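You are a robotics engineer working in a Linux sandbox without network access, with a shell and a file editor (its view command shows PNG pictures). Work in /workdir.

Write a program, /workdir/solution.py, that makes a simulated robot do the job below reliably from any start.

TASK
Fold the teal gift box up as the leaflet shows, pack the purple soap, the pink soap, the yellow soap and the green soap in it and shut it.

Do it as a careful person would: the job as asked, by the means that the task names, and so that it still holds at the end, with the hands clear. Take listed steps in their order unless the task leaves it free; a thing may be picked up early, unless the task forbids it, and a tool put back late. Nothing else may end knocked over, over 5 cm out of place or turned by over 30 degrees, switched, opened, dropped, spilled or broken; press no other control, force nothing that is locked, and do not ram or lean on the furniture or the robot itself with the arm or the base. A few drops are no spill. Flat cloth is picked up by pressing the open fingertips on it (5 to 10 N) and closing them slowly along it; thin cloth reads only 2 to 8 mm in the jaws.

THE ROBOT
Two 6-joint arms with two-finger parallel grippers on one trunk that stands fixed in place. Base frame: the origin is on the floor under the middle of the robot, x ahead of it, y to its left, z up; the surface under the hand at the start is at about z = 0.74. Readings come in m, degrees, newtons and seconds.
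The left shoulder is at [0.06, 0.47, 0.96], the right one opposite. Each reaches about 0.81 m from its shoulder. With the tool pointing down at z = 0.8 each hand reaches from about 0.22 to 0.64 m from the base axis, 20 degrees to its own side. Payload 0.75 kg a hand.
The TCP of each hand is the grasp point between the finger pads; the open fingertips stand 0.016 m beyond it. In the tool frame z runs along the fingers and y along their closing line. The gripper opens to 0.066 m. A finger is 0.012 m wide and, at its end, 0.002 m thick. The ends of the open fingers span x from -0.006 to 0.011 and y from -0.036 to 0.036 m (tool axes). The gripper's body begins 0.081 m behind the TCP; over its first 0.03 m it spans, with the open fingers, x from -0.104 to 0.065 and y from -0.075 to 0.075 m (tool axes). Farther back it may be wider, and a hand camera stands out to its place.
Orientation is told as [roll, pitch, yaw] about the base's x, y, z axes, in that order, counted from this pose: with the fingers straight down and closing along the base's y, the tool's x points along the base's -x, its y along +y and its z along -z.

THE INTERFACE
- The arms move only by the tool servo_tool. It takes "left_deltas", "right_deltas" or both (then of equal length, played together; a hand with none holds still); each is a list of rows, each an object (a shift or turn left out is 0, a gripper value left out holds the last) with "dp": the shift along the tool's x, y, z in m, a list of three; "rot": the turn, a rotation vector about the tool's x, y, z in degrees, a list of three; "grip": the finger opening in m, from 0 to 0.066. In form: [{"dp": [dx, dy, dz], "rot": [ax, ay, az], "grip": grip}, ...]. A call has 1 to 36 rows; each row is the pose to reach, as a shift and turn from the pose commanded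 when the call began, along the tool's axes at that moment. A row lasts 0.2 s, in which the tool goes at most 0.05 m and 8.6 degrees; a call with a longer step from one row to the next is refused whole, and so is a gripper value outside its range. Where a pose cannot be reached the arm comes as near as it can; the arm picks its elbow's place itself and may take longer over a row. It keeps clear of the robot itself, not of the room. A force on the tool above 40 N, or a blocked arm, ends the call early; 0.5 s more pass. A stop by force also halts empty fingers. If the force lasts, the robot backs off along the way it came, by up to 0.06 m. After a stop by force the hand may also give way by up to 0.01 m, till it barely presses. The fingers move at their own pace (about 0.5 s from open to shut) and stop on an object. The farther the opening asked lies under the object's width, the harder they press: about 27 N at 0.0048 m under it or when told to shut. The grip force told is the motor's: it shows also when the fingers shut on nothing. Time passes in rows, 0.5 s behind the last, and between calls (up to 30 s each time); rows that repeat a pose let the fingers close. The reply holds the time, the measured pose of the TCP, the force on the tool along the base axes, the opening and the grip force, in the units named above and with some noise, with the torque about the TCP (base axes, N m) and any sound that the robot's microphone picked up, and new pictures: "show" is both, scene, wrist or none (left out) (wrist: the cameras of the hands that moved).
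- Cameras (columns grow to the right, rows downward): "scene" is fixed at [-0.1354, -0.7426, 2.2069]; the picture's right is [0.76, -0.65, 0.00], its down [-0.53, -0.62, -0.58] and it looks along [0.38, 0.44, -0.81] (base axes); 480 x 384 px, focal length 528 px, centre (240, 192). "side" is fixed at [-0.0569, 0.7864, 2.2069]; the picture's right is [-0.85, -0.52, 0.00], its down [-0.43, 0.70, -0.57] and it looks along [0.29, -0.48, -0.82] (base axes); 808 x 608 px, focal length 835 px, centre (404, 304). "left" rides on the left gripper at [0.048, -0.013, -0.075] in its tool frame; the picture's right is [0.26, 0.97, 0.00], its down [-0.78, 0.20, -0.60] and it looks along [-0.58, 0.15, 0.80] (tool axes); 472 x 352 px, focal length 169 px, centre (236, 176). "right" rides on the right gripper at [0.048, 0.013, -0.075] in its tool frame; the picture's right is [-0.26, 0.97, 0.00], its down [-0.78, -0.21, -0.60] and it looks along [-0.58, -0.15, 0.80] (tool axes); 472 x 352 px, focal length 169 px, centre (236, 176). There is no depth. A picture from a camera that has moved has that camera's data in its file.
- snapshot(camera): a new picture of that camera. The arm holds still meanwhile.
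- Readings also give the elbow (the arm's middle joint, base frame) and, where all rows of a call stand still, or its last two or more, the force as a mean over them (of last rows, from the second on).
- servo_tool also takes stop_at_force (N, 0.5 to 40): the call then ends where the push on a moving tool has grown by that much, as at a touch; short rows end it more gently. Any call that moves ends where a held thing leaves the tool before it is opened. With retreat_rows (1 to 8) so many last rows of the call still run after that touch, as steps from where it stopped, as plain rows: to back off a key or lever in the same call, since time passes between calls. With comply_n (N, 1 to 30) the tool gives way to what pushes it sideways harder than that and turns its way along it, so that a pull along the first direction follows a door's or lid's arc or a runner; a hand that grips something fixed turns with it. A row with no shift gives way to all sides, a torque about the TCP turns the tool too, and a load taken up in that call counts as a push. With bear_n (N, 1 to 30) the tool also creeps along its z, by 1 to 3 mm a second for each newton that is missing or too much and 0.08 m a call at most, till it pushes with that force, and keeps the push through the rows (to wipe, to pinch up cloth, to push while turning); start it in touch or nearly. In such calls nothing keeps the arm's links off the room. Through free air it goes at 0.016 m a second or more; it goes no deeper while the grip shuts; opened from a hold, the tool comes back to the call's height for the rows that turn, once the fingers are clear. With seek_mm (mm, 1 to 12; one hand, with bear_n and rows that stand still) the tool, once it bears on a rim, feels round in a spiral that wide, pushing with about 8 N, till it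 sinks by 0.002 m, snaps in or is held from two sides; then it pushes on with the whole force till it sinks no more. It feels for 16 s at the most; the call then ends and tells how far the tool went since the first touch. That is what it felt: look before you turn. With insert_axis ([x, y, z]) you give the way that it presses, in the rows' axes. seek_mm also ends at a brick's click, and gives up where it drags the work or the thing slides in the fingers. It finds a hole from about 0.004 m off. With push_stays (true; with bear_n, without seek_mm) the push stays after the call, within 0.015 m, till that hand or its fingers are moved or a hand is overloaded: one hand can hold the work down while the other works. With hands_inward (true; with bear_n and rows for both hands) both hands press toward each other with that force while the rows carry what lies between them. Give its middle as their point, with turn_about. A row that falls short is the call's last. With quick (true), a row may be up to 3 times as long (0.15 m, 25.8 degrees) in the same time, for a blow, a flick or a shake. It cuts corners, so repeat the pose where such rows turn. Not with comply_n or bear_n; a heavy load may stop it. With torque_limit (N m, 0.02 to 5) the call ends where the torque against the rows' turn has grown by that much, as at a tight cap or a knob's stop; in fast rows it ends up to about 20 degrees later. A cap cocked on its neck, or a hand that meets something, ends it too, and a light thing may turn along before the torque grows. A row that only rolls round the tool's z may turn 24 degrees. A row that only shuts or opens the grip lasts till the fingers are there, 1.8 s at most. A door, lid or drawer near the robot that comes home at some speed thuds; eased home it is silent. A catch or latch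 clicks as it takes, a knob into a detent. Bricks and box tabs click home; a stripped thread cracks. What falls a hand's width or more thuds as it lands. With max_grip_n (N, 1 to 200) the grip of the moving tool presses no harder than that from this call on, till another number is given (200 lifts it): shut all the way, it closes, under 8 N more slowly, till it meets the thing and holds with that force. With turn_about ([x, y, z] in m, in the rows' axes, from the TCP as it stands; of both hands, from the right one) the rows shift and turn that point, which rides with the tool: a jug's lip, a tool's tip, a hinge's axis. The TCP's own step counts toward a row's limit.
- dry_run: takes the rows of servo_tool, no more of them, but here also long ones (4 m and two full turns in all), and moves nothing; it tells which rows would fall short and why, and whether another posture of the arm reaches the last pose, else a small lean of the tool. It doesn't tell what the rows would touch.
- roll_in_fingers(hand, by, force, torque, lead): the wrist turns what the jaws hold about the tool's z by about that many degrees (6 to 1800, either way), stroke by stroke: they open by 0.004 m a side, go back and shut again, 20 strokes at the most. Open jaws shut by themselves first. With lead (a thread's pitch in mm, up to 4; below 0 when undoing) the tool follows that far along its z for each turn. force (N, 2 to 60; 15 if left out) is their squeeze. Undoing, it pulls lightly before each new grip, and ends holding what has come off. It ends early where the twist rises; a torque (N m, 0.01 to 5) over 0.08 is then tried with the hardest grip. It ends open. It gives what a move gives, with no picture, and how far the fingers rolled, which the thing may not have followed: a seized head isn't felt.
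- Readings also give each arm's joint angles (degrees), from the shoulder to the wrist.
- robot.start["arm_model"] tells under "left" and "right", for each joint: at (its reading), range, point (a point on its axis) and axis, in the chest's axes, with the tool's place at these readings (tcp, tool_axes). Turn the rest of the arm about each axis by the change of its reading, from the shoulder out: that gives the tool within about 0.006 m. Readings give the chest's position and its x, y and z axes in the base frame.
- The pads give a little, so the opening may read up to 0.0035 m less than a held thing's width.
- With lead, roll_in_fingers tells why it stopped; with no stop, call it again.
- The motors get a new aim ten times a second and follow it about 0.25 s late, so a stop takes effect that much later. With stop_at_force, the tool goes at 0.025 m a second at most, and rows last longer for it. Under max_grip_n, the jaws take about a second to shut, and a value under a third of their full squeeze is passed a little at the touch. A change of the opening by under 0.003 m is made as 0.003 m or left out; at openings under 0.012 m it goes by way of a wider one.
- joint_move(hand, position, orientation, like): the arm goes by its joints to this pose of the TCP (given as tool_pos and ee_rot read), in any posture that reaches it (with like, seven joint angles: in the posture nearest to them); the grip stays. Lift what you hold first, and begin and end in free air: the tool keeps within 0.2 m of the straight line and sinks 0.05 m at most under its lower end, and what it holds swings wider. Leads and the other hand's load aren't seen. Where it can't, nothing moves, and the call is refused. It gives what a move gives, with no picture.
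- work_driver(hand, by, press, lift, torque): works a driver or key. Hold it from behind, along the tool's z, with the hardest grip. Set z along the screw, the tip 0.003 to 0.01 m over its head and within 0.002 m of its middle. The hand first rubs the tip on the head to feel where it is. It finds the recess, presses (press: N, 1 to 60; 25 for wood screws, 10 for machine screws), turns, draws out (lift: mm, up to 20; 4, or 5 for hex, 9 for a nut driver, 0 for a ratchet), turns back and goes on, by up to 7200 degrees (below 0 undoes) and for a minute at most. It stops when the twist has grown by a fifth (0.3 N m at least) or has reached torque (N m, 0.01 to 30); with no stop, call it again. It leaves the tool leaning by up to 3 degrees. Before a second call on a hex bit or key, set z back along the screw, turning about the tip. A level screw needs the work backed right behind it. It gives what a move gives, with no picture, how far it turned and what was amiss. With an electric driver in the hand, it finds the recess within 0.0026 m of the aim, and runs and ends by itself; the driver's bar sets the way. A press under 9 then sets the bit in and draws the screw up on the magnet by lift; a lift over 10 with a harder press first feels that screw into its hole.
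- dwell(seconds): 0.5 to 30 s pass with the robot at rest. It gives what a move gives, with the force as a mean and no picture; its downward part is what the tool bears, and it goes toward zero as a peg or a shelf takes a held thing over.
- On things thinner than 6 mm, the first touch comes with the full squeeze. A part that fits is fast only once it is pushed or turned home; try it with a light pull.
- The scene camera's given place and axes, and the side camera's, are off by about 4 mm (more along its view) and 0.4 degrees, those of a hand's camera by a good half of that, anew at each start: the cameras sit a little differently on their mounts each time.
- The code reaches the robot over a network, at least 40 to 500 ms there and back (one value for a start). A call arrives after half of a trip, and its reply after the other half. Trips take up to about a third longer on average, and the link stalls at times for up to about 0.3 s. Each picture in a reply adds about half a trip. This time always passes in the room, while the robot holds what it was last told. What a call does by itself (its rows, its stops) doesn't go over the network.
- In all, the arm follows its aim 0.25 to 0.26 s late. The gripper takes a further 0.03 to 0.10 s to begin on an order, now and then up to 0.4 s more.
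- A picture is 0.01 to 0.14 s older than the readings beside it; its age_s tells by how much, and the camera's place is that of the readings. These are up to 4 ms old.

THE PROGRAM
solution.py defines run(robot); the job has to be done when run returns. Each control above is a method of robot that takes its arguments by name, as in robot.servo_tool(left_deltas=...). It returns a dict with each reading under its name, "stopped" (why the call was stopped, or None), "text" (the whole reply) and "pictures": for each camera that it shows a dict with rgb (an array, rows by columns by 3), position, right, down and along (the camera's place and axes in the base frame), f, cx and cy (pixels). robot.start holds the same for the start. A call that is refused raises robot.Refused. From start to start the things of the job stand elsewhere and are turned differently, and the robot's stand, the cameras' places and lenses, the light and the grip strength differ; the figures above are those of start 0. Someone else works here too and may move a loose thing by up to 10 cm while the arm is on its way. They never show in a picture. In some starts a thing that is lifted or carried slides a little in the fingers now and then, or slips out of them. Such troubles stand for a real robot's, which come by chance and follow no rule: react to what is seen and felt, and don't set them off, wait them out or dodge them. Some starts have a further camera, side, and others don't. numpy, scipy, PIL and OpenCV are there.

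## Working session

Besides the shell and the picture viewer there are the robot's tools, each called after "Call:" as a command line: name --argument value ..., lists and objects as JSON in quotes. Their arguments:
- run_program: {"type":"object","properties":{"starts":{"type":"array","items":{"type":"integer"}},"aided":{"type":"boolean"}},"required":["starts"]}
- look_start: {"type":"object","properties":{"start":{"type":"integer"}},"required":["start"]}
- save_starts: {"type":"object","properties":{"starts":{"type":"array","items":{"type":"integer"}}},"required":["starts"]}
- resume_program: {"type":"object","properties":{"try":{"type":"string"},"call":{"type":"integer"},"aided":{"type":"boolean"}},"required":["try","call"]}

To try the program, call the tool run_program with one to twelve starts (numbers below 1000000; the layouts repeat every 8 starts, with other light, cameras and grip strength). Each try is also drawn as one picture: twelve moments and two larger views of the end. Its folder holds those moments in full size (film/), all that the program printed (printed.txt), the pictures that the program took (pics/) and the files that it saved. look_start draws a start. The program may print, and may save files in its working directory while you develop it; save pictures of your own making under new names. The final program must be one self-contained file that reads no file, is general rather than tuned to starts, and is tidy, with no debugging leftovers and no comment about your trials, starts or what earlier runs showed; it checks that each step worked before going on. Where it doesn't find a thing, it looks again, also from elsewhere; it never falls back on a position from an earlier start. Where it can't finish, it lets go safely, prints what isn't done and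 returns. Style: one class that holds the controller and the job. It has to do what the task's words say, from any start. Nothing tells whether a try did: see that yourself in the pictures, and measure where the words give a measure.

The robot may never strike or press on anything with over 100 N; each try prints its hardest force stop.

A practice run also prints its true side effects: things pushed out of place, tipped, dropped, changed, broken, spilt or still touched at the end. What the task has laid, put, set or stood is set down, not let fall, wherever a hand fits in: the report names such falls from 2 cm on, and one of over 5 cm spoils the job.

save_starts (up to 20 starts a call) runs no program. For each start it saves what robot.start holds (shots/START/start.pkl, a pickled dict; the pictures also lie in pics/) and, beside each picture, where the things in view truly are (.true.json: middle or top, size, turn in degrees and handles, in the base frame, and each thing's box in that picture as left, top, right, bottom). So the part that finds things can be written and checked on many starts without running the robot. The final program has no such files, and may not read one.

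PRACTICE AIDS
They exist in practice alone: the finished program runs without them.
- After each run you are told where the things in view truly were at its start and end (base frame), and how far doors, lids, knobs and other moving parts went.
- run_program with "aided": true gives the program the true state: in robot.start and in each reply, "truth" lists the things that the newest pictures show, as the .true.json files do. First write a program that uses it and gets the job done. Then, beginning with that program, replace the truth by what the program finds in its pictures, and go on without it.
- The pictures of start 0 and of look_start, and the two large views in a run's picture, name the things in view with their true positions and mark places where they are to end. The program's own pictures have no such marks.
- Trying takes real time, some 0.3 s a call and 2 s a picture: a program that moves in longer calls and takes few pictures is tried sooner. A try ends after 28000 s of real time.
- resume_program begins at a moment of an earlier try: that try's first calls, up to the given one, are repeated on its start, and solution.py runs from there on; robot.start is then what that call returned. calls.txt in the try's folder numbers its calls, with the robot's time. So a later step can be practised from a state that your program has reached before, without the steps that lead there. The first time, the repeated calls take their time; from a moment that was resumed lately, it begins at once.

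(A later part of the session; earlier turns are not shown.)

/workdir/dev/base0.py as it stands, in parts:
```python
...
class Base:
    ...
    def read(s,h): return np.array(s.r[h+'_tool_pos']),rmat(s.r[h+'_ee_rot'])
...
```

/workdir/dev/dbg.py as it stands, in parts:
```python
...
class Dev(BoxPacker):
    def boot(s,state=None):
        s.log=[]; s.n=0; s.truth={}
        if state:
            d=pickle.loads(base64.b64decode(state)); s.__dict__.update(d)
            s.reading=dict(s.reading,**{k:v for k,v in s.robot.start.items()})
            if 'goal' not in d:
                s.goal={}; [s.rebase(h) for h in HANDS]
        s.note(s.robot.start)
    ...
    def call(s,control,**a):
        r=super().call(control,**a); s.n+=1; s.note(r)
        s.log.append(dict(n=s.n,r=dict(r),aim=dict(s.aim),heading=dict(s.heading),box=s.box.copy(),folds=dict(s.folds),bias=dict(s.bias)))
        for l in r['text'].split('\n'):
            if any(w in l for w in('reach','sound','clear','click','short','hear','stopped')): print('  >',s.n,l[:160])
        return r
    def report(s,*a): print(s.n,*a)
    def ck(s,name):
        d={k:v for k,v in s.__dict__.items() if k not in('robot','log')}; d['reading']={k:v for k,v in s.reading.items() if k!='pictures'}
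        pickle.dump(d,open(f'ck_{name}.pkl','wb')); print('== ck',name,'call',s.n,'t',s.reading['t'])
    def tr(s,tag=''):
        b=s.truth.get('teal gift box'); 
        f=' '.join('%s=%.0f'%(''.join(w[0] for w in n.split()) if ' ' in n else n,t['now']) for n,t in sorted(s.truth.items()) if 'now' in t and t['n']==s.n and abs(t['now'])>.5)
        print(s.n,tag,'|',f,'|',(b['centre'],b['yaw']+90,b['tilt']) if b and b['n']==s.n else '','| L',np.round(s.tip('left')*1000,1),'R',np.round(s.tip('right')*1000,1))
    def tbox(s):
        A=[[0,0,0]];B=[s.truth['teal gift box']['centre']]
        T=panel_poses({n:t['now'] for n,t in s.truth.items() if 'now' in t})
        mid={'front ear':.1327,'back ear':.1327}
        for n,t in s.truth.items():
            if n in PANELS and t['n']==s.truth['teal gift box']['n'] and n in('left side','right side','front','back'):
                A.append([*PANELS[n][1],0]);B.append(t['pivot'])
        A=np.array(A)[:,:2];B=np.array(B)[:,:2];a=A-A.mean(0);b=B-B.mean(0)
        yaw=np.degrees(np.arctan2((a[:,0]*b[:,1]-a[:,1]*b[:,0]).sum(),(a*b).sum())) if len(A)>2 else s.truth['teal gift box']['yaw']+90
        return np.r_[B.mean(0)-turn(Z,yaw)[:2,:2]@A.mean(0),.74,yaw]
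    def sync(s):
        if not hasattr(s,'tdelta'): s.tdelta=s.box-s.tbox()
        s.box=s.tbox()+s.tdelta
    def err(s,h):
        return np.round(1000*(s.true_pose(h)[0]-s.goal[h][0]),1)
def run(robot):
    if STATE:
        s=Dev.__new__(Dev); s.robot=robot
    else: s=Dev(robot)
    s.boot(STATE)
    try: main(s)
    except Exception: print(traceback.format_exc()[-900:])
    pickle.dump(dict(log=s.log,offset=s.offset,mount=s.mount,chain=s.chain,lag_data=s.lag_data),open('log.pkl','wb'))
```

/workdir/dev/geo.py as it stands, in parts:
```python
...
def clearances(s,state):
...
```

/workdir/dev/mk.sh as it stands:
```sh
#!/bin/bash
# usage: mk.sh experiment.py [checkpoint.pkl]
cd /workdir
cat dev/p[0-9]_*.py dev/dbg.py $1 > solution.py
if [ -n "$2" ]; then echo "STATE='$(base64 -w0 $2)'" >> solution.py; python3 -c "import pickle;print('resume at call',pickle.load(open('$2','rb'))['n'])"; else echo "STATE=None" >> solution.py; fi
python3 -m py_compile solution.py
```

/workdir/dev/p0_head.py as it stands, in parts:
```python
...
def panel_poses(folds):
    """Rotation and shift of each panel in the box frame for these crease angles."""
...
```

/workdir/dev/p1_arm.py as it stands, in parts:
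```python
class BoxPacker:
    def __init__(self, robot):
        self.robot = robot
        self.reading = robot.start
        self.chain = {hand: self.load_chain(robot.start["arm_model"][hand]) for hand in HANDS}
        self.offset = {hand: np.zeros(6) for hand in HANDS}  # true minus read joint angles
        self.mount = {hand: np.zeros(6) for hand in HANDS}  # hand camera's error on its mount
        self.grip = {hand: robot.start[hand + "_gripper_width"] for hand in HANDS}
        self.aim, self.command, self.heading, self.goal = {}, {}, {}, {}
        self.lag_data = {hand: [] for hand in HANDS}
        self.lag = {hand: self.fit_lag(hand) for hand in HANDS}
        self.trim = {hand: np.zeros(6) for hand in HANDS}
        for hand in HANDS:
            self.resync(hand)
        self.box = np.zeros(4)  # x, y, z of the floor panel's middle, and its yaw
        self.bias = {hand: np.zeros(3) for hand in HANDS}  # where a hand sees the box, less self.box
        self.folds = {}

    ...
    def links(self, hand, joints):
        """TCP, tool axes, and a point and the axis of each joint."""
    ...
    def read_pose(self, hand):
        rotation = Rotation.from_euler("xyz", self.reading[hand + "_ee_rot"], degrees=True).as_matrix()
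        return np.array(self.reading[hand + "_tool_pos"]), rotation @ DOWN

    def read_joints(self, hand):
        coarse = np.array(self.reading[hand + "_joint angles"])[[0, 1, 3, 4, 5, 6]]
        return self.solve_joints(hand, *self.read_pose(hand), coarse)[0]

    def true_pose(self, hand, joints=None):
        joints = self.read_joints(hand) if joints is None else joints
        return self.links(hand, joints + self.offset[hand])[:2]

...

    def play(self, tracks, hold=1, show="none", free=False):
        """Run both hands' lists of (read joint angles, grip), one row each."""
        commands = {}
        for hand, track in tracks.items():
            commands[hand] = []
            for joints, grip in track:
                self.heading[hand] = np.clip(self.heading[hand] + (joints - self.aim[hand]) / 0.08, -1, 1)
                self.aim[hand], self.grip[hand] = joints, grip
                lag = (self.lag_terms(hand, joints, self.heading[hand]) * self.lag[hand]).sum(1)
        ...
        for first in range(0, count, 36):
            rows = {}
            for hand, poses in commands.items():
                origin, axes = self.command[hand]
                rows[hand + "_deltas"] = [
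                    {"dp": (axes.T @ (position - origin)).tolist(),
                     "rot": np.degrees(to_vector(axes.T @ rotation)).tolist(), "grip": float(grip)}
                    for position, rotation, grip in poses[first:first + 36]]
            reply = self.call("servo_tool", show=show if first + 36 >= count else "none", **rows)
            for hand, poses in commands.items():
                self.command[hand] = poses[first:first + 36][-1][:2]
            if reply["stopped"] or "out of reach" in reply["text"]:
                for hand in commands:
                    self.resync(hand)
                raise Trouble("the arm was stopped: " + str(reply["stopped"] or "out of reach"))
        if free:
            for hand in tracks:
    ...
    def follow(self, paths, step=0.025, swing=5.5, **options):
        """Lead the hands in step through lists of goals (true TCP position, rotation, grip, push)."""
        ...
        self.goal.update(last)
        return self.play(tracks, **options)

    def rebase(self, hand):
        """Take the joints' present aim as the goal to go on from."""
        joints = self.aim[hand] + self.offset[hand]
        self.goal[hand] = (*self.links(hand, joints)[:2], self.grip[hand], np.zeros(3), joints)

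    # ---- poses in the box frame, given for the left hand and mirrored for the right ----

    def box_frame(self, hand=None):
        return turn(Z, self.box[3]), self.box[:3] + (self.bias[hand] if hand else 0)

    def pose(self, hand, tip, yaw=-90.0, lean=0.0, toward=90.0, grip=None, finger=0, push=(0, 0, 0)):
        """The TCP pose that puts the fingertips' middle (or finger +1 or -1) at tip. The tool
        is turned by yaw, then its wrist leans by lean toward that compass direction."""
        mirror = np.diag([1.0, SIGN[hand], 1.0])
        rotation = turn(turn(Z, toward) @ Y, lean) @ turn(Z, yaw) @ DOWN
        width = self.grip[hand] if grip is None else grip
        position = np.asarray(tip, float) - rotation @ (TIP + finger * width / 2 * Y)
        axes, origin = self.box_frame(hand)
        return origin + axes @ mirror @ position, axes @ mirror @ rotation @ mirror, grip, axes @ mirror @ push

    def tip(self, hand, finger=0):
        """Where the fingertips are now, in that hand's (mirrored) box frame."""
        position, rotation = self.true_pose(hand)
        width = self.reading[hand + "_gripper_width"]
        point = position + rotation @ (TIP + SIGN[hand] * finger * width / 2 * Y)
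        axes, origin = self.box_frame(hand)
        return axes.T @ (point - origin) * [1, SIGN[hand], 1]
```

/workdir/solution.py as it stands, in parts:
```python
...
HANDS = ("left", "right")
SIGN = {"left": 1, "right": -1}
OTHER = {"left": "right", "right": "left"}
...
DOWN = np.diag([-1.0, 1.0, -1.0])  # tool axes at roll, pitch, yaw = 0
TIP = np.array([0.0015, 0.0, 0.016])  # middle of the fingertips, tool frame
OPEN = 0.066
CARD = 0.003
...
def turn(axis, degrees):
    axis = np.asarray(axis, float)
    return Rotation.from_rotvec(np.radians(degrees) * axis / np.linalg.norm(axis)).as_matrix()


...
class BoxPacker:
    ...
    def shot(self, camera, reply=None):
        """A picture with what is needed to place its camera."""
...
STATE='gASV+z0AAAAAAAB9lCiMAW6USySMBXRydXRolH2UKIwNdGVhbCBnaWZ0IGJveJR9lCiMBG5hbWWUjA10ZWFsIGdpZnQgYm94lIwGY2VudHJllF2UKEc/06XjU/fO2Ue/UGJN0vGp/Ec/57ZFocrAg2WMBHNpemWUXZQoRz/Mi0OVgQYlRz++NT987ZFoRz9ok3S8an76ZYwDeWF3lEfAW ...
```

```bash
cd /workdir; python3 - <<'EOF'
import re
p=open('dev/p1_arm.py').read()
a=p.index("    # ---- poses in the box frame")
p=p[:a]+'''    # ---- poses in the box frame, given for the left hand and mirrored for the right ----

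    def box_frame(self, frame=None):
        frame = self.box if frame is None else frame
        return turn(Z, frame[3]), frame[:3]

    def pose(self, hand, tip, yaw=-90.0, lean=0.0, toward=90.0, grip=None, finger=0, push=(0, 0, 0), frame=None):
        """The goal that puts the fingertips' middle (or finger +1 or -1) at tip. The tool
        is turned by yaw, then its wrist leans by lean toward that compass direction."""
        mirror = np.diag([1.0, SIGN[hand], 1.0])
        rotation = turn(turn(Z, toward) @ Y, lean) @ turn(Z, yaw) @ DOWN
        width = self.grip[hand] if grip is None else grip
        position = np.asarray(tip, float) - rotation @ (TIP + finger * width / 2 * Y)
        axes, origin = self.box_frame(frame)
        return origin + axes @ mirror @ position, axes @ mirror @ rotation @ mirror, grip, axes @ mirror @ push

    def tip(self, hand, finger=0):
        """Where the fingertips are now, in that hand's (mirrored) box frame."""
        position, rotation = self.true_pose(hand)
        width = self.reading[hand + "_gripper_width"]
        point = position + rotation @ (TIP + SIGN[hand] * finger * width / 2 * Y)
        axes, origin = self.box_frame()
        return axes.T @ (point - origin) * [1, SIGN[hand], 1]

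    def raised(self, goal, height):
        """The goal without push, lifted till both open fingertips are that high over the table."""
        position, rotation, grip = goal[:3]
        lowest = (position + rotation @ TIP)[2] - abs(rotation[2, 1]) * OPEN / 2 - self.box[2]
        return position + max(height - lowest, 0) * Z, rotation, grip, np.zeros(3)

    def travel(self, goals, height=0.07, **options):
        """Bring the hands to these goals by way of that height."""
        paths = {hand: [self.raised(self.goal[hand], height), self.raised(goal, height), goal]
                 for hand, goal in goals.items()}
        return self.follow(paths, free=True, **options)
'''
p=p.replace('        self.bias = {hand: np.zeros(3) for hand in HANDS}  # where a hand sees the box, less self.box\n','')
open('dev/p1_arm.py','w').write(p)
EOF
cat > dev/p4_fold.py <<'EOF'

    # ---- folding ----

    def wait(self, seconds):
        self.call("dwell", seconds=seconds)

    def hold_down(self, hand, spot, force=10.0, yaw=-90, lean=25, grip=0.05, height=0.07):
        """Pin the card to the table with the fingertips."""
        def at(z, push=0):
            return self.pose(hand, (*spot, z), yaw, lean, grip=grip, push=(0, 0, -push))
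        self.travel({hand: at(0.02)}, height)
        self.follow({hand: [at(0.004), at(0.004, force)]})

    def let_go(self, hand, height=0.07):
        self.follow({hand: [self.raised(self.goal[hand], -1), self.raised(self.goal[hand], height)]})

    def shift_box(self, target, along, edge, lean):
        """Take the box between the two shut hands and slide it to the target."""
        def at(y, z, push=(0, 0, 0)):
            return {hand: self.pose(hand, (along, y, z), 0, lean, grip=0, push=push) for hand in HANDS}

        def run(*steps, **options):
            self.follow({hand: [step[hand] for step in steps] for hand in HANDS}, **options)
        touch = edge + 0.002
        self.travel(at(touch + 0.012, 0.02))
        run(at(touch + 0.01, 0), at(touch + 0.01, 0, (0, 0, -1.5)), at(touch, 0, (0, 0, -1.5)), at(touch, 0, (0, -3, -1)), step=0.01)
        self.box = np.array([*target, self.box[2], 0.0])
        run(at(touch, 0, (0, -3, -1)), step=0.015)
        run(at(touch, 0), at(touch + 0.012, 0.005), at(touch + 0.02, 0.05))

    def scoop(self, hand, x, y, z, toward=90, push=(0, 0, 0)):
        """The goal that puts the lower finger of the open, leaning hand there, pad up."""
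        return self.pose(hand, (x, y, z), toward - 90, 45, toward, OPEN, 1, push)

    def flap_arc(self, hand, x, crease, radius, angles, toward=90, force=0.0):
        """Goals that lead the lower fingertip round a crease along x, behind the flap."""
        goals = []
        for angle in angles:
            sin, cos = np.sin(np.radians(angle)), np.cos(np.radians(angle))
            push = force * angle / max(angles) * np.array([0, -sin, cos])
            goals.append(self.scoop(hand, x, crease + radius * cos + 0.003 * sin,
                                    max(0.002, CARD / 2 + radius * sin - 0.003 * cos), toward, push))
        return goals

    def start_side(self, hand):
        """Bend a side up a little by its front ear, which hangs over the table's edge."""
        x = -0.072
        self.follow({hand: [self.raised(self.goal[hand], 0.07)]})
        self.hold_down(OTHER[hand], (-0.02, 0.0))
        self.travel({hand: self.scoop(hand, x, 0.167, 0.01, 65)})
        self.follow({hand: [self.scoop(hand, x, 0.165, -0.01, 65), self.scoop(hand, x, 0.139, -0.01, 65),
                            self.scoop(hand, x, 0.137, 0.008, 65), self.scoop(hand, x, 0.131, 0.022, 65)]}, step=0.01)
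        self.wait(2)
        self.report("side started")
        self.follow({hand: [self.scoop(hand, x, 0.14, 0.004, 65), self.scoop(hand, x, 0.17, 0.002, 65)]}, step=0.01)
        self.let_go(OTHER[hand])

    def fold_side(self, hand):
        self.travel({hand: self.scoop(hand, 0, 0.167, 0.015)})
        self.hold_down(OTHER[hand], (0, 0))
        self.follow({hand: [self.scoop(hand, 0, 0.163, 0.002)] + self.flap_arc(hand, 0, 0.1114, 0.03, range(0, 131, 10), force=2.5)}, step=0.01)
        self.wait(10)
        self.report("side over")
        self.follow({hand: self.flap_arc(hand, 0, 0.1114, 0.03, range(130, 49, -10)) + [self.scoop(hand, 0, 0.155, 0.03)]}, step=0.01)
        self.report("side rest")

    def fold_ear(self, hand, end):
        """The inner finger swings an ear in (end is -1 for the front one), the outer finger backs the side."""
        def at(angle, grip=None):
            swing = np.radians(angle - 12)
            x, y = end * (0.0557 + 0.036 * np.cos(swing)), 0.117 - 0.036 * np.sin(swing)
            grip = grip or np.interp(angle, (70, 100), (OPEN, 0.1135 - y))
            return self.pose(hand, (x, y, 0.022), 0, grip=grip, finger=-1)
        self.travel({hand: at(-30)})
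        self.follow({hand: [at(angle) for angle in range(-15, 141, 15)]}, step=0.01)
        self.wait(8)
        self.report("ear over")
        self.follow({hand: [at(angle, OPEN) for angle in (120, 100, 80, 65)]}, step=0.01)
        self.report("ear rest")
EOF
python3 - <<'EOF'
p=open('/workdir/dev/dbg.py').read()
p=p.replace(",folds=dict(s.folds),bias=dict(s.bias))",",folds=dict(s.folds))")
p=p.replace("    def report(s,*a): print(s.n,*a)\n","""    def report(s,*a):
        if len(a)==1 and s.truth: s.tr(a[0])
        else: print(s.n,*a)
    def play(s,tracks,**k):
        st={h:(s.aim[h]+s.offset[h],s.grip[h]) for h in HANDS}; worst={}
        for i in range(0,len(next(iter(tracks.values()))),1):
            for h,t in tracks.items(): st[h]=(t[i][0]+s.offset[h],t[i][1])
            if s.dry:
                for n,v in clearances(s,st).items(): worst[n]=min(worst.get(n,1),v)
        bad={n:round(v*1000) for n,v in worst.items() if v<(.015 if 'j6' in n or 'table' in n else .012)}
        if bad: print('  !! call',s.n+1,traceback.extract_stack()[-3].name,traceback.extract_stack()[-4].name,bad)
        return super().play(tracks,**k)
    dry=False
    def soap(s,n):
        t=s.truth[n+' soap']; return np.r_[np.array(t['centre'][:2])+s.tdelta[:2],s.box[2],(t['yaw']+180)%180-90]
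""")
p=p.replace("    def sync(s):\n","    def sync(s):\n        if s.dry: return\n")
p=p.replace("    def tr(s,tag=''):\n","    def tr(s,tag=''):\n        if s.dry: return\n")
p=p.replace("    def ck(s,name):\n","    def ck(s,name):\n        if s.dry: return\n")
p=p.replace("    s.boot(STATE)\n","    s.boot(STATE); s.dry=getattr(robot,'dry',False)\n    if s.dry: robot.s=s\n")
p=p.replace("    pickle.dump(dict(log","    if not s.dry: pickle.dump(dict(log")
p=p.replace("""'| L',np.round(s.tip('left')*1000,1),'R',np.round(s.tip('right')*1000,1))""","""'| err L',s.err('left'),'R',s.err('right'))""")
open('/workdir/dev/dbg.py','w').write(p)
EOF
cat > dev/dry.py <<'EOF'
# runs solution.py against a perfect kinematic robot, with the collision model
import sys; src=open('/workdir/solution.py').read(); exec(src); exec(open('/workdir/dev/geo.py').read())
class R:
    dry=True; start={}; t=0
    def reply(r):
        s=r.s; d=dict(s.reading,stopped=None,text='',truth=[],pictures={c:dict(rgb=np.zeros((4,4,3)),f=1,cx=0,cy=0,position=X,right=X,down=Y,along=Z) for c in('left','right','side','scene')})
        for h in HANDS:
            p,Rm=s.links(h,s.aim[h])[:2]; d[h+'_tool_pos']=p; d[h+'_ee_rot']=Rotation.from_matrix(Rm@DOWN.T).as_euler('xyz',degrees=True)
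            d[h+'_joint angles']=np.insert(s.aim[h],2,0); d[h+'_gripper_width']=s.grip[h]
        return d
    def servo_tool(r,**k):
        for n,rows in k.items():
            if n.endswith('deltas'):
                r.t+=.2*len(rows)/sum(x.endswith('deltas') for x in k)
                P=np.array([[0,0,0]]+[w['dp'] for w in rows]); Q=Rotation.from_rotvec([[0,0,0]]+[w['rot'] for w in rows],degrees=True)
                a=np.linalg.norm(np.diff(P,axis=0),axis=1).max(); b=np.degrees((Q[:-1].inv()*Q[1:]).magnitude()).max()
                if a>.05 or b>8.6: print('  !! row too long',r.s.n+1,a,b)
        r.t+=1; return r.reply()
    def dwell(r,seconds): r.t+=seconds; return r.reply()
    def snapshot(r,camera): return r.reply()
Dev.learn_lag=lambda s,h:None
r=R(); run(r); print('dry: calls',r.s.n,'time',round(r.t))
EOF
cat > dev/e10.py <<'EOF'
def park(s,name):
    f=s.soap(name); h='left' if f[1]>0 else 'right'
    G=lambda z,g,f:s.pose(h,(0,0,z),0,grip=g,frame=f)
    s.travel({h:G(.03,.06,f)}); s.follow({h:[G(.006,.06,f)]},step=.01); s.follow({h:[G(.006,.0,f)]},hold=4); print(s.reading[h+'_gripper_width'],s.reading[h+'_grip_force'])
    g=np.array([f[0]+.05,SIGN[h]*.30,f[2],0]); s.follow({h:[G(.012,0,f),G(.012,0,g),G(.006,0,g)]},step=.015)
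    s.follow({h:[G(.006,.05,g)]},hold=3); s.let_go(h)
def main(s):
    s.sync(); park(s,'yellow')
    s.shift_box((.289,0),.03,.1528,15); s.sync(); s.tr('shifted')
    for h in HANDS: s.start_side(h); s.sync(); s.tr('rest')
    s.ck('started')
    for h in HANDS: s.fold_side(h); s.let_go(OTHER[h]); s.sync()
    s.shift_box((.33,0),.0,.1129,30); s.sync(); s.tr('shifted')
    s.ck('sides')
    for h in HANDS:
        s.follow({h:[s.raised(s.goal[h],.07)]}); s.hold_down(OTHER[h],(0,.02))
        for end in (-1,1): s.fold_ear(h,end)
        s.let_go(OTHER[h]); s.sync()
    s.ck('ears'); s.shot('left'); s.shot('right')
EOF
python3 - <<'EOF'
import pickle
d=pickle.load(open('/workdir/runs/004_start5/ck_cal.pkl','rb')); e=pickle.load(open('/workdir/runs/011_start5/ck_slid.pkl','rb'))
d['tdelta']=e['tdelta']; print(d['tdelta'],d['truth'].keys()); pickle.dump(d,open('/workdir/runs/004_start5/ck_cal.pkl','wb'))
EOF
dev/mk.sh dev/e10.py runs/004_start5/ck_cal.pkl; time python3 dev/dry.py
```

```text
[-0.00472426 -0.00544082  0.00087145 -0.37939252] dict_keys(['teal gift box', 'purple soap', 'inside', 'pink soap', 'yellow soap', 'green soap', 'right front ear', 'right side', 'left side', 'left front ear', 'front', 'top', 'left back ear', 'right back ear', 'inner', 'back', 'left wing', 'right wing', 'lid'])
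resume at call 8
0.0 0.0
  !! call 23 start_side main {'left stand': 10}
  !! call 28 travel hold_down {'hands': 0}
  !! call 29 hold_down start_side {'hands': 1}
  !! call 30 travel start_side {'hands': 1}
  !! call 31 start_side main {'right stand': 10}
  !! call 57 fold_ear main {'hands': 2}
  !! call 59 fold_ear main {'hands': 4}
  !! call 61 fold_ear main {'hands': 2}
  !! call 63 fold_ear main {'hands': 5}
  !! call 66 travel hold_down {'hands': 1}
  !! call 67 hold_down main {'hands': 1}
  !! call 68 travel fold_ear {'hands': 1}
  !! call 69 fold_ear main {'hands': 2}
  !! call 71 fold_ear main {'hands': 4}
  !! call 73 fold_ear main {'hands': 2}
  !! call 75 fold_ear main {'hands': 5}
dry: calls 78 time 256
real	0m8.698s
user	0m8.292s
sys	0m0.186s
```

```bash
cd /workdir; python3 - <<'EOF'
p=open('dev/p4_fold.py').read()
p=p.replace('''    def shift_box(''','''    def retire(self, hand, height=0.07):
        """Lift the hand and take it out of the other one's way."""
        lifted = self.raised(self.goal[hand], height)
        axes, origin = self.box_frame()
        outward = SIGN[hand] * axes[:, 1]
        aside = lifted[0] + max(0.19 - (lifted[0] - origin) @ outward, 0) * outward
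        self.follow({hand: [self.raised(self.goal[hand], -1), lifted, (aside, *lifted[1:])]}, free=True)

    def shift_box(''')
p=p.replace("""        self.follow({hand: [self.raised(self.goal[hand], 0.07)]})
        self.hold_down(OTHER[hand], (-0.02, 0.0))
        self.travel({hand: self.scoop(hand, x, 0.167, 0.01, 65)})
""","""        self.travel({hand: self.scoop(hand, x, 0.167, 0.01, 65)})
        self.hold_down(OTHER[hand], (-0.02, 0.0))
""")
p=p.replace("        self.let_go(OTHER[hand])\n","        self.retire(OTHER[hand])\n        self.retire(hand)\n")
open('dev/p4_fold.py','w').write(p)
p=open('dev/e10.py').read()
p=p.replace("s.fold_side(h); s.let_go(OTHER[h])","s.fold_side(h); s.retire(OTHER[h]); s.retire(h)")
p=p.replace("s.follow({h:[s.raised(s.goal[h],.07)]}); s.hold_down(OTHER[h],(0,.02))","s.hold_down(OTHER[h],(0,.035),lean=35)").replace("s.let_go(OTHER[h]); s.sync()","s.retire(OTHER[h]); s.retire(h); s.sync()")
open('dev/e10.py','w').write(p)
EOF
dev/mk.sh dev/e10.py runs/004_start5/ck_cal.pkl; python3 dev/dry.py
```

```text
resume at call 8
0.0 0.0
  !! call 22 start_side main {'left stand': 10}
  !! call 30 start_side main {'right stand': 10}
dry: calls 80 time 272
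```

Call:
resume_program --try "004_start5" --call 8 --aided true

```text
start 5: the program ran to its end; ended at 29 s after 0 calls; force stops 0; side effects: none; picture: runs/021_start5/film.png
truly, at the start (base frame, m): teal gift box middle [0.403, 0.03, 0.741], turned -87.0 degrees; purple soap middle [0.4, 0.305, 0.749], turned -98.0 degrees; teal gift box inside top [0.404, 0.03, 0.743], turned -87.0 degrees; pink soap middle [0.583, 0.272, 0.749], turned -66.0 degrees; yellow soap middle [0.308, -0.215, 0.749], turned -73.0 degrees; green soap middle [0.587, -0.198, 0.749], turned -85.0 degrees; teal gift box right front ear middle [0.329, -0.106, 0.741], turned to 0.0 degrees (shut 90.0, open 0.0); teal gift box right side middle [0.41, -0.102, 0.741], turned to 0.0 degrees (shut 90.0, open 0.0); teal gift box left side middle [0.395, 0.162, 0.741], turned to 0.0 degrees (shut 90.0, open 0.0); teal gift box left front ear middle [0.314, 0.157, 0.741], turned to 0.0 degrees (shut 90.0, open 0.0); teal gift box front wall middle [0.323, 0.025, 0.741], turned to -0.0 degrees (shut 90.0, open 0.0); teal gift box wall top middle [0.299, 0.024, 0.741], turned to -0.0 degrees (shut 90.0, open 0.0); teal gift box left back ear middle [0.474, 0.166, 0.741], turned to 0.0 degrees (shut 90.0, open 0.0); teal gift box right back ear middle [0.489, -0.097, 0.741], turned to 0.0 degrees (shut 90.0, open 0.0); teal gift box inner wall middle [0.276, 0.023, 0.741], turned to -0.0 degrees (shut 90.0, open 0.0); teal gift box back wall middle [0.482, 0.034, 0.741], turned to -0.0 degrees (shut 90.0, open 0.0)
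truly, at the end (base frame, m): teal gift box middle [0.403, 0.03, 0.741], turned -87.0 degrees; purple soap middle [0.4, 0.305, 0.749], turned -98.0 degrees; teal gift box inside top [0.404, 0.03, 0.743], turned -87.0 degrees; pink soap middle [0.583, 0.272, 0.749], turned -66.0 degrees; yellow soap middle [0.308, -0.215, 0.749], turned -73.0 degrees; green soap middle [0.587, -0.198, 0.749], turned -85.0 degrees; teal gift box right side middle [0.41, -0.102, 0.741], turned to 0.0 degrees (shut 90.0, open 0.0); teal gift box left side middle [0.395, 0.162, 0.741], turned to 0.0 degrees (shut 90.0, open 0.0); teal gift box right front ear middle [0.329, -0.106, 0.741], turned to 0.0 degrees (shut 90.0, open 0.0); teal gift box right back ear middle [0.489, -0.097, 0.741], turned to 0.0 degrees (shut 90.0, open 0.0); teal gift box left back ear middle [0.474, 0.166, 0.741], turned to 0.0 degrees (shut 90.0, open 0.0); teal gift box left front ear middle [0.314, 0.157, 0.741], turned to 0.0 degrees (shut 90.0, open 0.0); teal gift box left lid wing middle [0.552, 0.161, 0.741], turned to 0.0 degrees (shut 90.0, open 0.0); teal gift box front wall middle [0.323, 0.025, 0.741], turned to -0.0 degrees (shut 90.0, open 0.0); teal gift box right lid wing middle [0.566, -0.083, 0.741], turned to 0.0 degrees (shut 90.0, open 0.0); teal gift box back wall middle [0.482, 0.034, 0.741], turned to -0.0 degrees (shut 90.0, open 0.0)
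truly, parts that move: teal gift box right front ear turns from 90 (shut) to 0 (open) degrees: 0 at the start, 0 to 0 on the way, 0 at the end; teal gift box right side turns from 90 (shut) to 0 (open) degrees: 0 at the start, 0 to 0 on the way, 0 at the end; teal gift box left side turns from 90 (shut) to 0 (open) degrees: 0 at the start, 0 to 0 on the way, 0 at the end; teal gift box left front ear turns from 90 (shut) to 0 (open) degrees: 0 at the start, 0 to 0 on the way, 0 at the end; teal gift box front wall turns from 90 (shut) to 0 (open) degrees: -0 at the start, -0 to -0 on the way, -0 at the end; teal gift box wall top turns from 90 (shut) to 0 (open) degrees: -0 at the start, -0 to -0 on the way, -0 at the end; teal gift box left back ear turns from 90 (shut) to 0 (open) degrees: 0 at the start, 0 to 0 on the way, 0 at the end; teal gift box right back ear turns from 90 (shut) to 0 (open) degrees: 0 at the start, 0 to 0 on the way, 0 at the end
eback (most recent call last):
  File "solution.py", line 737, in run
    try: main(s)
         ~~~~^^^
  File "solution.py", line 747, in main
    s.sync(); park(s,'yellow')
              ~~~~^^^^^^^^^^^^
  File "solution.py", line 743, in park
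    s.travel({h:G(.03,.06,f)}); s.follow({h:[G(.006,.06,f)]},step=.01); s.follow({h:[G(.006,.0,f)]},hold=4); print(s.reading[h+'_gripper_width'],s.reading[h+'_grip_force'])
    ~~~~~~~~^^^^^^^^^^^^^^^^^^
  File "solution.py", line 344, in travel
    return self.follow(paths, free=True, **options)
           ~~~~~~~~~~~^^^^^^^^^^^^^^^^^^^^^^^^^^^^^
  File "solution.py", line 303, in follow
    return self.play(tracks, **options)
           ~~~~~~~~~^^^^^^^^^^^^^^^^^^^
  File "solution.py", line 699, in play
    for n,v in clearances(s,st).items(): worst[n]=min(worst.get(n,1),v)
               ^^^^^^^^^^
NameError: name 'clearances' is not defined
```

```bash
cd /workdir; sed -i "s/s.dry=getattr(robot,'dry',False)/s.dry='clearances' in globals()/" dev/dbg.py; dev/mk.sh dev/e10.py runs/004_start5/ck_cal.pkl
```

```text
resume at call 8
```

Call:
resume_program --try "004_start5" --call 8 --aided true

```text
start 5: the program ran to its end; ended at 214 s after 50 calls; force stops 1, the hardest at 40 N; side effects: gift left front ear is still touched; picture: runs/022_start5/film.png
truly, at the start (base frame, m): teal gift box middle [0.403, 0.03, 0.741], turned -87.0 degrees; purple soap middle [0.4, 0.305, 0.749], turned -98.0 degrees; teal gift box inside top [0.404, 0.03, 0.743], turned -87.0 degrees; pink soap middle [0.583, 0.272, 0.749], turned -66.0 degrees; yellow soap middle [0.308, -0.215, 0.749], turned -73.0 degrees; green soap middle [0.587, -0.198, 0.749], turned -85.0 degrees; teal gift box right front ear middle [0.329, -0.106, 0.741], turned to 0.0 degrees (shut 90.0, open 0.0); teal gift box right side middle [0.41, -0.102, 0.741], turned to 0.0 degrees (shut 90.0, open 0.0); teal gift box left side middle [0.395, 0.162, 0.741], turned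 to 0.0 degrees (shut 90.0, open 0.0); teal gift box left front ear middle [0.314, 0.157, 0.741], turned to 0.0 degrees (shut 90.0, open 0.0); teal gift box front wall middle [0.323, 0.025, 0.741], turned to -0.0 degrees (shut 90.0, open 0.0); teal gift box wall top middle [0.299, 0.024, 0.741], turned to -0.0 degrees (shut 90.0, open 0.0); teal gift box left back ear middle [0.474, 0.166, 0.741], turned to 0.0 degrees (shut 90.0, open 0.0); teal gift box right back ear middle [0.489, -0.097, 0.741], turned to 0.0 degrees (shut 90.0, open 0.0); teal gift box inner wall middle [0.276, 0.023, 0.741], turned to -0.0 degrees (shut 90.0, open 0.0); teal gift box back wall middle [0.482, 0.034, 0.741], turned to -0.0 degrees (shut 90.0, open 0.0)
truly, at the end (base frame, m): teal gift box middle [0.339, 0.001, 0.745], turned -93.0 degrees; purple soap middle [0.4, 0.305, 0.749], turned -98.0 degrees; teal gift box inside top [0.341, 0.0, 0.746], turned -93.0 degrees; pink soap middle [0.583, 0.272, 0.749], turned -66.0 degrees; yellow soap middle [0.358, -0.292, 0.749], turned -89.0 degrees; green soap middle [0.587, -0.198, 0.749], turned -85.0 degrees; teal gift box left front ear middle [0.265, 0.098, 0.761], turned to 20.1 degrees (shut 90.0, open 0.0); teal gift box right side middle [0.333, -0.117, 0.764], turned to 74.4 degrees (shut 90.0, open 0.0); teal gift box left side middle [0.345, 0.1, 0.763], turned to 123.7 degrees (shut 90.0, open 0.0); teal gift box front wall middle [0.259, 0.005, 0.744], turned to -11.6 degrees (shut 90.0, open 0.0); teal gift box back wall middle [0.418, -0.004, 0.742], turned to 2.3 degrees (shut 90.0, open 0.0); teal gift box right front ear middle [0.252, -0.108, 0.768], turned to 8.0 degrees (shut 90.0, open 0.0); teal gift box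 right back ear middle [0.411, -0.121, 0.76], turned to 0.0 degrees (shut 90.0, open 0.0); teal gift box wall top middle [0.236, 0.007, 0.74], turned to -1.9 degrees (shut 90.0, open 0.0); teal gift box inner wall middle [0.213, 0.008, 0.735], turned to -0.0 degrees (shut 90.0, open 0.0); teal gift box lid middle [0.493, -0.009, 0.743], turned to 0.1 degrees (shut 90.0, open 0.0)
truly, parts that move: teal gift box right front ear turns from 90 (shut) to 0 (open) degrees: 0 at the start, 0 to 26.6 on the way, 8 at the end; teal gift box right side turns from 90 (shut) to 0 (open) degrees: 0 at the start, 0 to 126.3 on the way, 74.4 at the end; teal gift box left side turns from 90 (shut) to 0 (open) degrees: 0 at the start, 0 to 128.7 on the way, 123.7 at the end; teal gift box left front ear turns from 90 (shut) to 0 (open) degrees: 0 at the start, 0 to 20.9 on the way, 20.1 at the end; teal gift box front wall turns from 90 (shut) to 0 (open) degrees: -0 at the start, -11.7 to 0.7 on the way, -11.6 at the end; teal gift box wall top turns from 90 (shut) to 0 (open) degrees: -0 at the start, -1.9 to -0 on the way, -1.9 at the end; teal gift box left back ear turns from 90 (shut) to 0 (open) degrees: 0 at the start, 0 to 0.1 on the way, 0.1 at the end; teal gift box right back ear turns from 90 (shut) to 0 (open) degrees: 0 at the start, 0 to 0 on the way, 0 at the end
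0.0348 33.0
18 shifted |  | ([0.295, 0.005, 0.742], 0.0, 0) | err L [-0.4  0.6 -0.6] R [-1.2  0.8 -0.6]
23 side started | lfe=21 ls=41 | ([0.295, 0.005, 0.741], 0.0, 0) | err L [-0.4  3.4 -4.1] R [ 1.3 -0.1  1.7]
26 rest | lfe=8 ls=20 | ([0.295, 0.004, 0.742], 0.0, 0) | err L [-0.8 -0.1 -0.5] R [-1.5  0.2 -0.4]
31 side started | lfe=8 ls=20 rfe=27 rs=38 | ([0.296, 0.004, 0.741], 0.0, 0) | err L [0.5 2.5 0.6] R [-1.  -3.4 -4.9]
34 rest | lfe=8 ls=20 rfe=12 rs=18 | ([0.296, 0.003, 0.742], 0.0, 0) | err L [-0.4  0.7  0.2] R [-1.7  1.   0.4]
== ck started call 34 t 110.6
39 side over | front=-3 lfe=5 ls=129 rfe=12 rs=18 | ([0.296, 0.003, 0.741], 0.0, 0) | err L [ 1.1  2.  -2. ] R [ 0.9 -2.2  1.3]
40 side rest | front=-2 lfe=5 ls=76 rfe=12 rs=18 | ([0.296, 0.003, 0.741], 0.0, 0) | err L [-0.2  0.5 -0.7] R [ 0.9 -2.1  1.4]
47 side over | front=-4 lfe=5 ls=76 rfe=7 rs=126 | ([0.297, 0.005, 0.741], 0.0, 0) | err L [1.  2.7 0.7] R [ 0.9 -1.1 -2.4]
48 side rest | front=-2 lfe=5 ls=76 rfe=8 rs=74 | ([0.297, 0.005, 0.741], 0.0, 0) | err L [1.  2.7 0.7] R [-0.8  0.6 -0.3]
54 shifted | front=-2 lfe=5 ls=76 rfe=8 rs=74 | ([0.323, 0.006, 0.742], 0.0, 0) | err L [ 0.2  1.3 -0.8] R [-0.1 -0.2 -1.3]
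== ck sides call 54 t 198.9
  > 58 stopped in row 14 (left hand): the force on the tool passed its limit at 40 N (the readings are from after the stop); the commanded pose is now the measured one
   ~~~~^^^
  File "solution.py", line 756, in main
    for end in (-1,1): s.fold_ear(h,end)
                       ~~~~~~~~~~^^^^^^^
  File "solution.py", line 664, in fold_ear
    self.follow({hand: [at(angle) for angle in range(-15, 141, 15)]}, step=0.01)
    ~~~~~~~~~~~^^^^^^^^^^^^^^^^^^^^^^^^^^^^^^^^^^^^^^^^^^^^^^^^^^^^^^^^^^^^^^^^^
  File "solution.py", line 303, in follow
    return self.play(tracks, **options)
           ~~~~~~~~~^^^^^^^^^^^^^^^^^^^
  File "solution.py", line 702, in play
    return super().play(tracks,**k)
           ~~~~~~~~~~~~^^^^^^^^^^^^
  File "solution.py", line 260, in play
    raise Trouble("the arm was stopped: " + str(reply["stopped"] or "out of reach"))
<run_path>.Trouble: the arm was stopped: stopped in row 14 (left hand): the force on the tool passed its limit at 40 N (the readings are from after the stop); the commanded pose is now the measured one
```

```bash
cd /workdir; python3 - <<'EOF'
p=open('dev/p4_fold.py').read()
p=p.replace("def shift_box(self, target, along, edge, lean):","def shift_box(self, target, along, touch):").replace("0, lean, grip=0, push=push)","0, 25, grip=0.05, finger=1, push=push)").replace("        touch = edge + 0.002\n","")
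p=p.replace("between the two shut hands","between the outer fingers of both hands").replace("at(touch + 0.02, 0.05))","at(touch + 0.012, 0.05))")
a=p.index("    def fold_ear(")
p=p[:a]+'''    def grasp(self, hand, force):
        """Shut the fingers with that force; gives the width of what they hold."""
        self.follow({hand: [(*self.goal[hand][:2], 0.0, self.goal[hand][3])]}, hold=5, max_grip_n=force)
        return self.reading[hand + "_gripper_width"]

    def release(self, hand, width):
        self.follow({hand: [(*self.goal[hand][:2], width, np.zeros(3))]}, hold=2)

    def fold_ear(self, hand, end):
        """Take an ear (end is -1 for the front one) by its faces and swing it in."""
        name = "left front ear" if end < 0 else "left back ear"

        def at(angle, side=85, grip=None, force=0.0):
            rotation, shift = panel_poses({"left side": side, name: angle})[name]
            tip = rotation @ [end * 0.0957, 0.1244, CARD / 2] + shift
            return self.pose(hand, tip, (end - 1) * 90 - end * angle, grip=grip, push=force * rotation[:, 2])
        self.travel({hand: at(5, 78, 0.03)})
        self.grasp(hand, 10)
        self.follow({hand: [at(angle, force=angle / 75) for angle in range(15, 146, 10)]}, step=0.01)
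        self.wait(8)
        self.report("ear over")
        self.follow({hand: [at(angle, 80) for angle in range(135, 84, -10)]}, step=0.01)
        self.release(hand, 0.014)
        self.report("ear rest")
'''
open('dev/p4_fold.py','w').write(p)
p=open('dev/p1_arm.py').read()
p=p.replace('hold=1, show="none", free=False):','hold=1, show="none", free=False, **options):').replace('else "none", **rows)','else "none", **rows, **options)')
open('dev/p1_arm.py','w').write(p)
EOF
cat > dev/e11.py <<'EOF'
def main(s):
    s.sync(); s.shift_box((.335,0),.0,.1129); s.sync(); s.tr('shifted')
    for h in HANDS:
        s.travel({h:s.pose(h,(-.09,.13,.07),-100)})
        s.hold_down(OTHER[h],(0,.07),15,lean=40)
        for end in (-1,1): s.fold_ear(h,end)
        s.retire(h); s.retire(OTHER[h]); s.sync()
    s.ck('ears'); s.shot('left'); s.shot('right')
EOF
dev/mk.sh dev/e11.py runs/022_start5/ck_sides.pkl; python3 dev/dry.py
```

```text
resume at call 54
dry: calls 94 time 157
```

```bash
cd /workdir; ls; ls dev; wc -l dev/*.py
```

```text
__pycache__
dev
pics
runs
shots
solution.py
start0
base0.py
calan.py
calfit.py
dbg.py
dry.py
e1.py
e10.py
e11.py
e2.py
e3.py
e4.py
e5.py
e6.py
e7.py
e8.py
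e8a.py
e9.py
fing.py
fingba.py
geo.py
kin.py
lagv.py
mk.sh
model.py
p0_head.py
p1_arm.py
p2_cal.py
p3_job.py
p4_fold.py
stiff.py
stiff2.py
stiff3.py
topv.py
   60 dev/base0.py
   31 dev/calan.py
   80 dev/calfit.py
   71 dev/dbg.py
   22 dev/dry.py
   26 dev/e1.py
   19 dev/e10.py
    8 dev/e11.py
    7 dev/e2.py
   15 dev/e3.py
   17 dev/e4.py
   10 dev/e5.py
   16 dev/e6.py
   19 dev/e7.py
   20 dev/e8.py
   28 dev/e8a.py
   21 dev/e9.py
   23 dev/fing.py
   66 dev/fingba.py
   27 dev/geo.py
   28 dev/kin.py
    8 dev/lagv.py
   30 dev/model.py
  124 dev/p0_head.py
  220 dev/p1_arm.py
  210 dev/p2_cal.py
   27 dev/p3_job.py
   97 dev/p4_fold.py
   21 dev/stiff.py
   16 dev/stiff2.py
   21 dev/stiff3.py
   19 dev/topv.py
 1407 total
```

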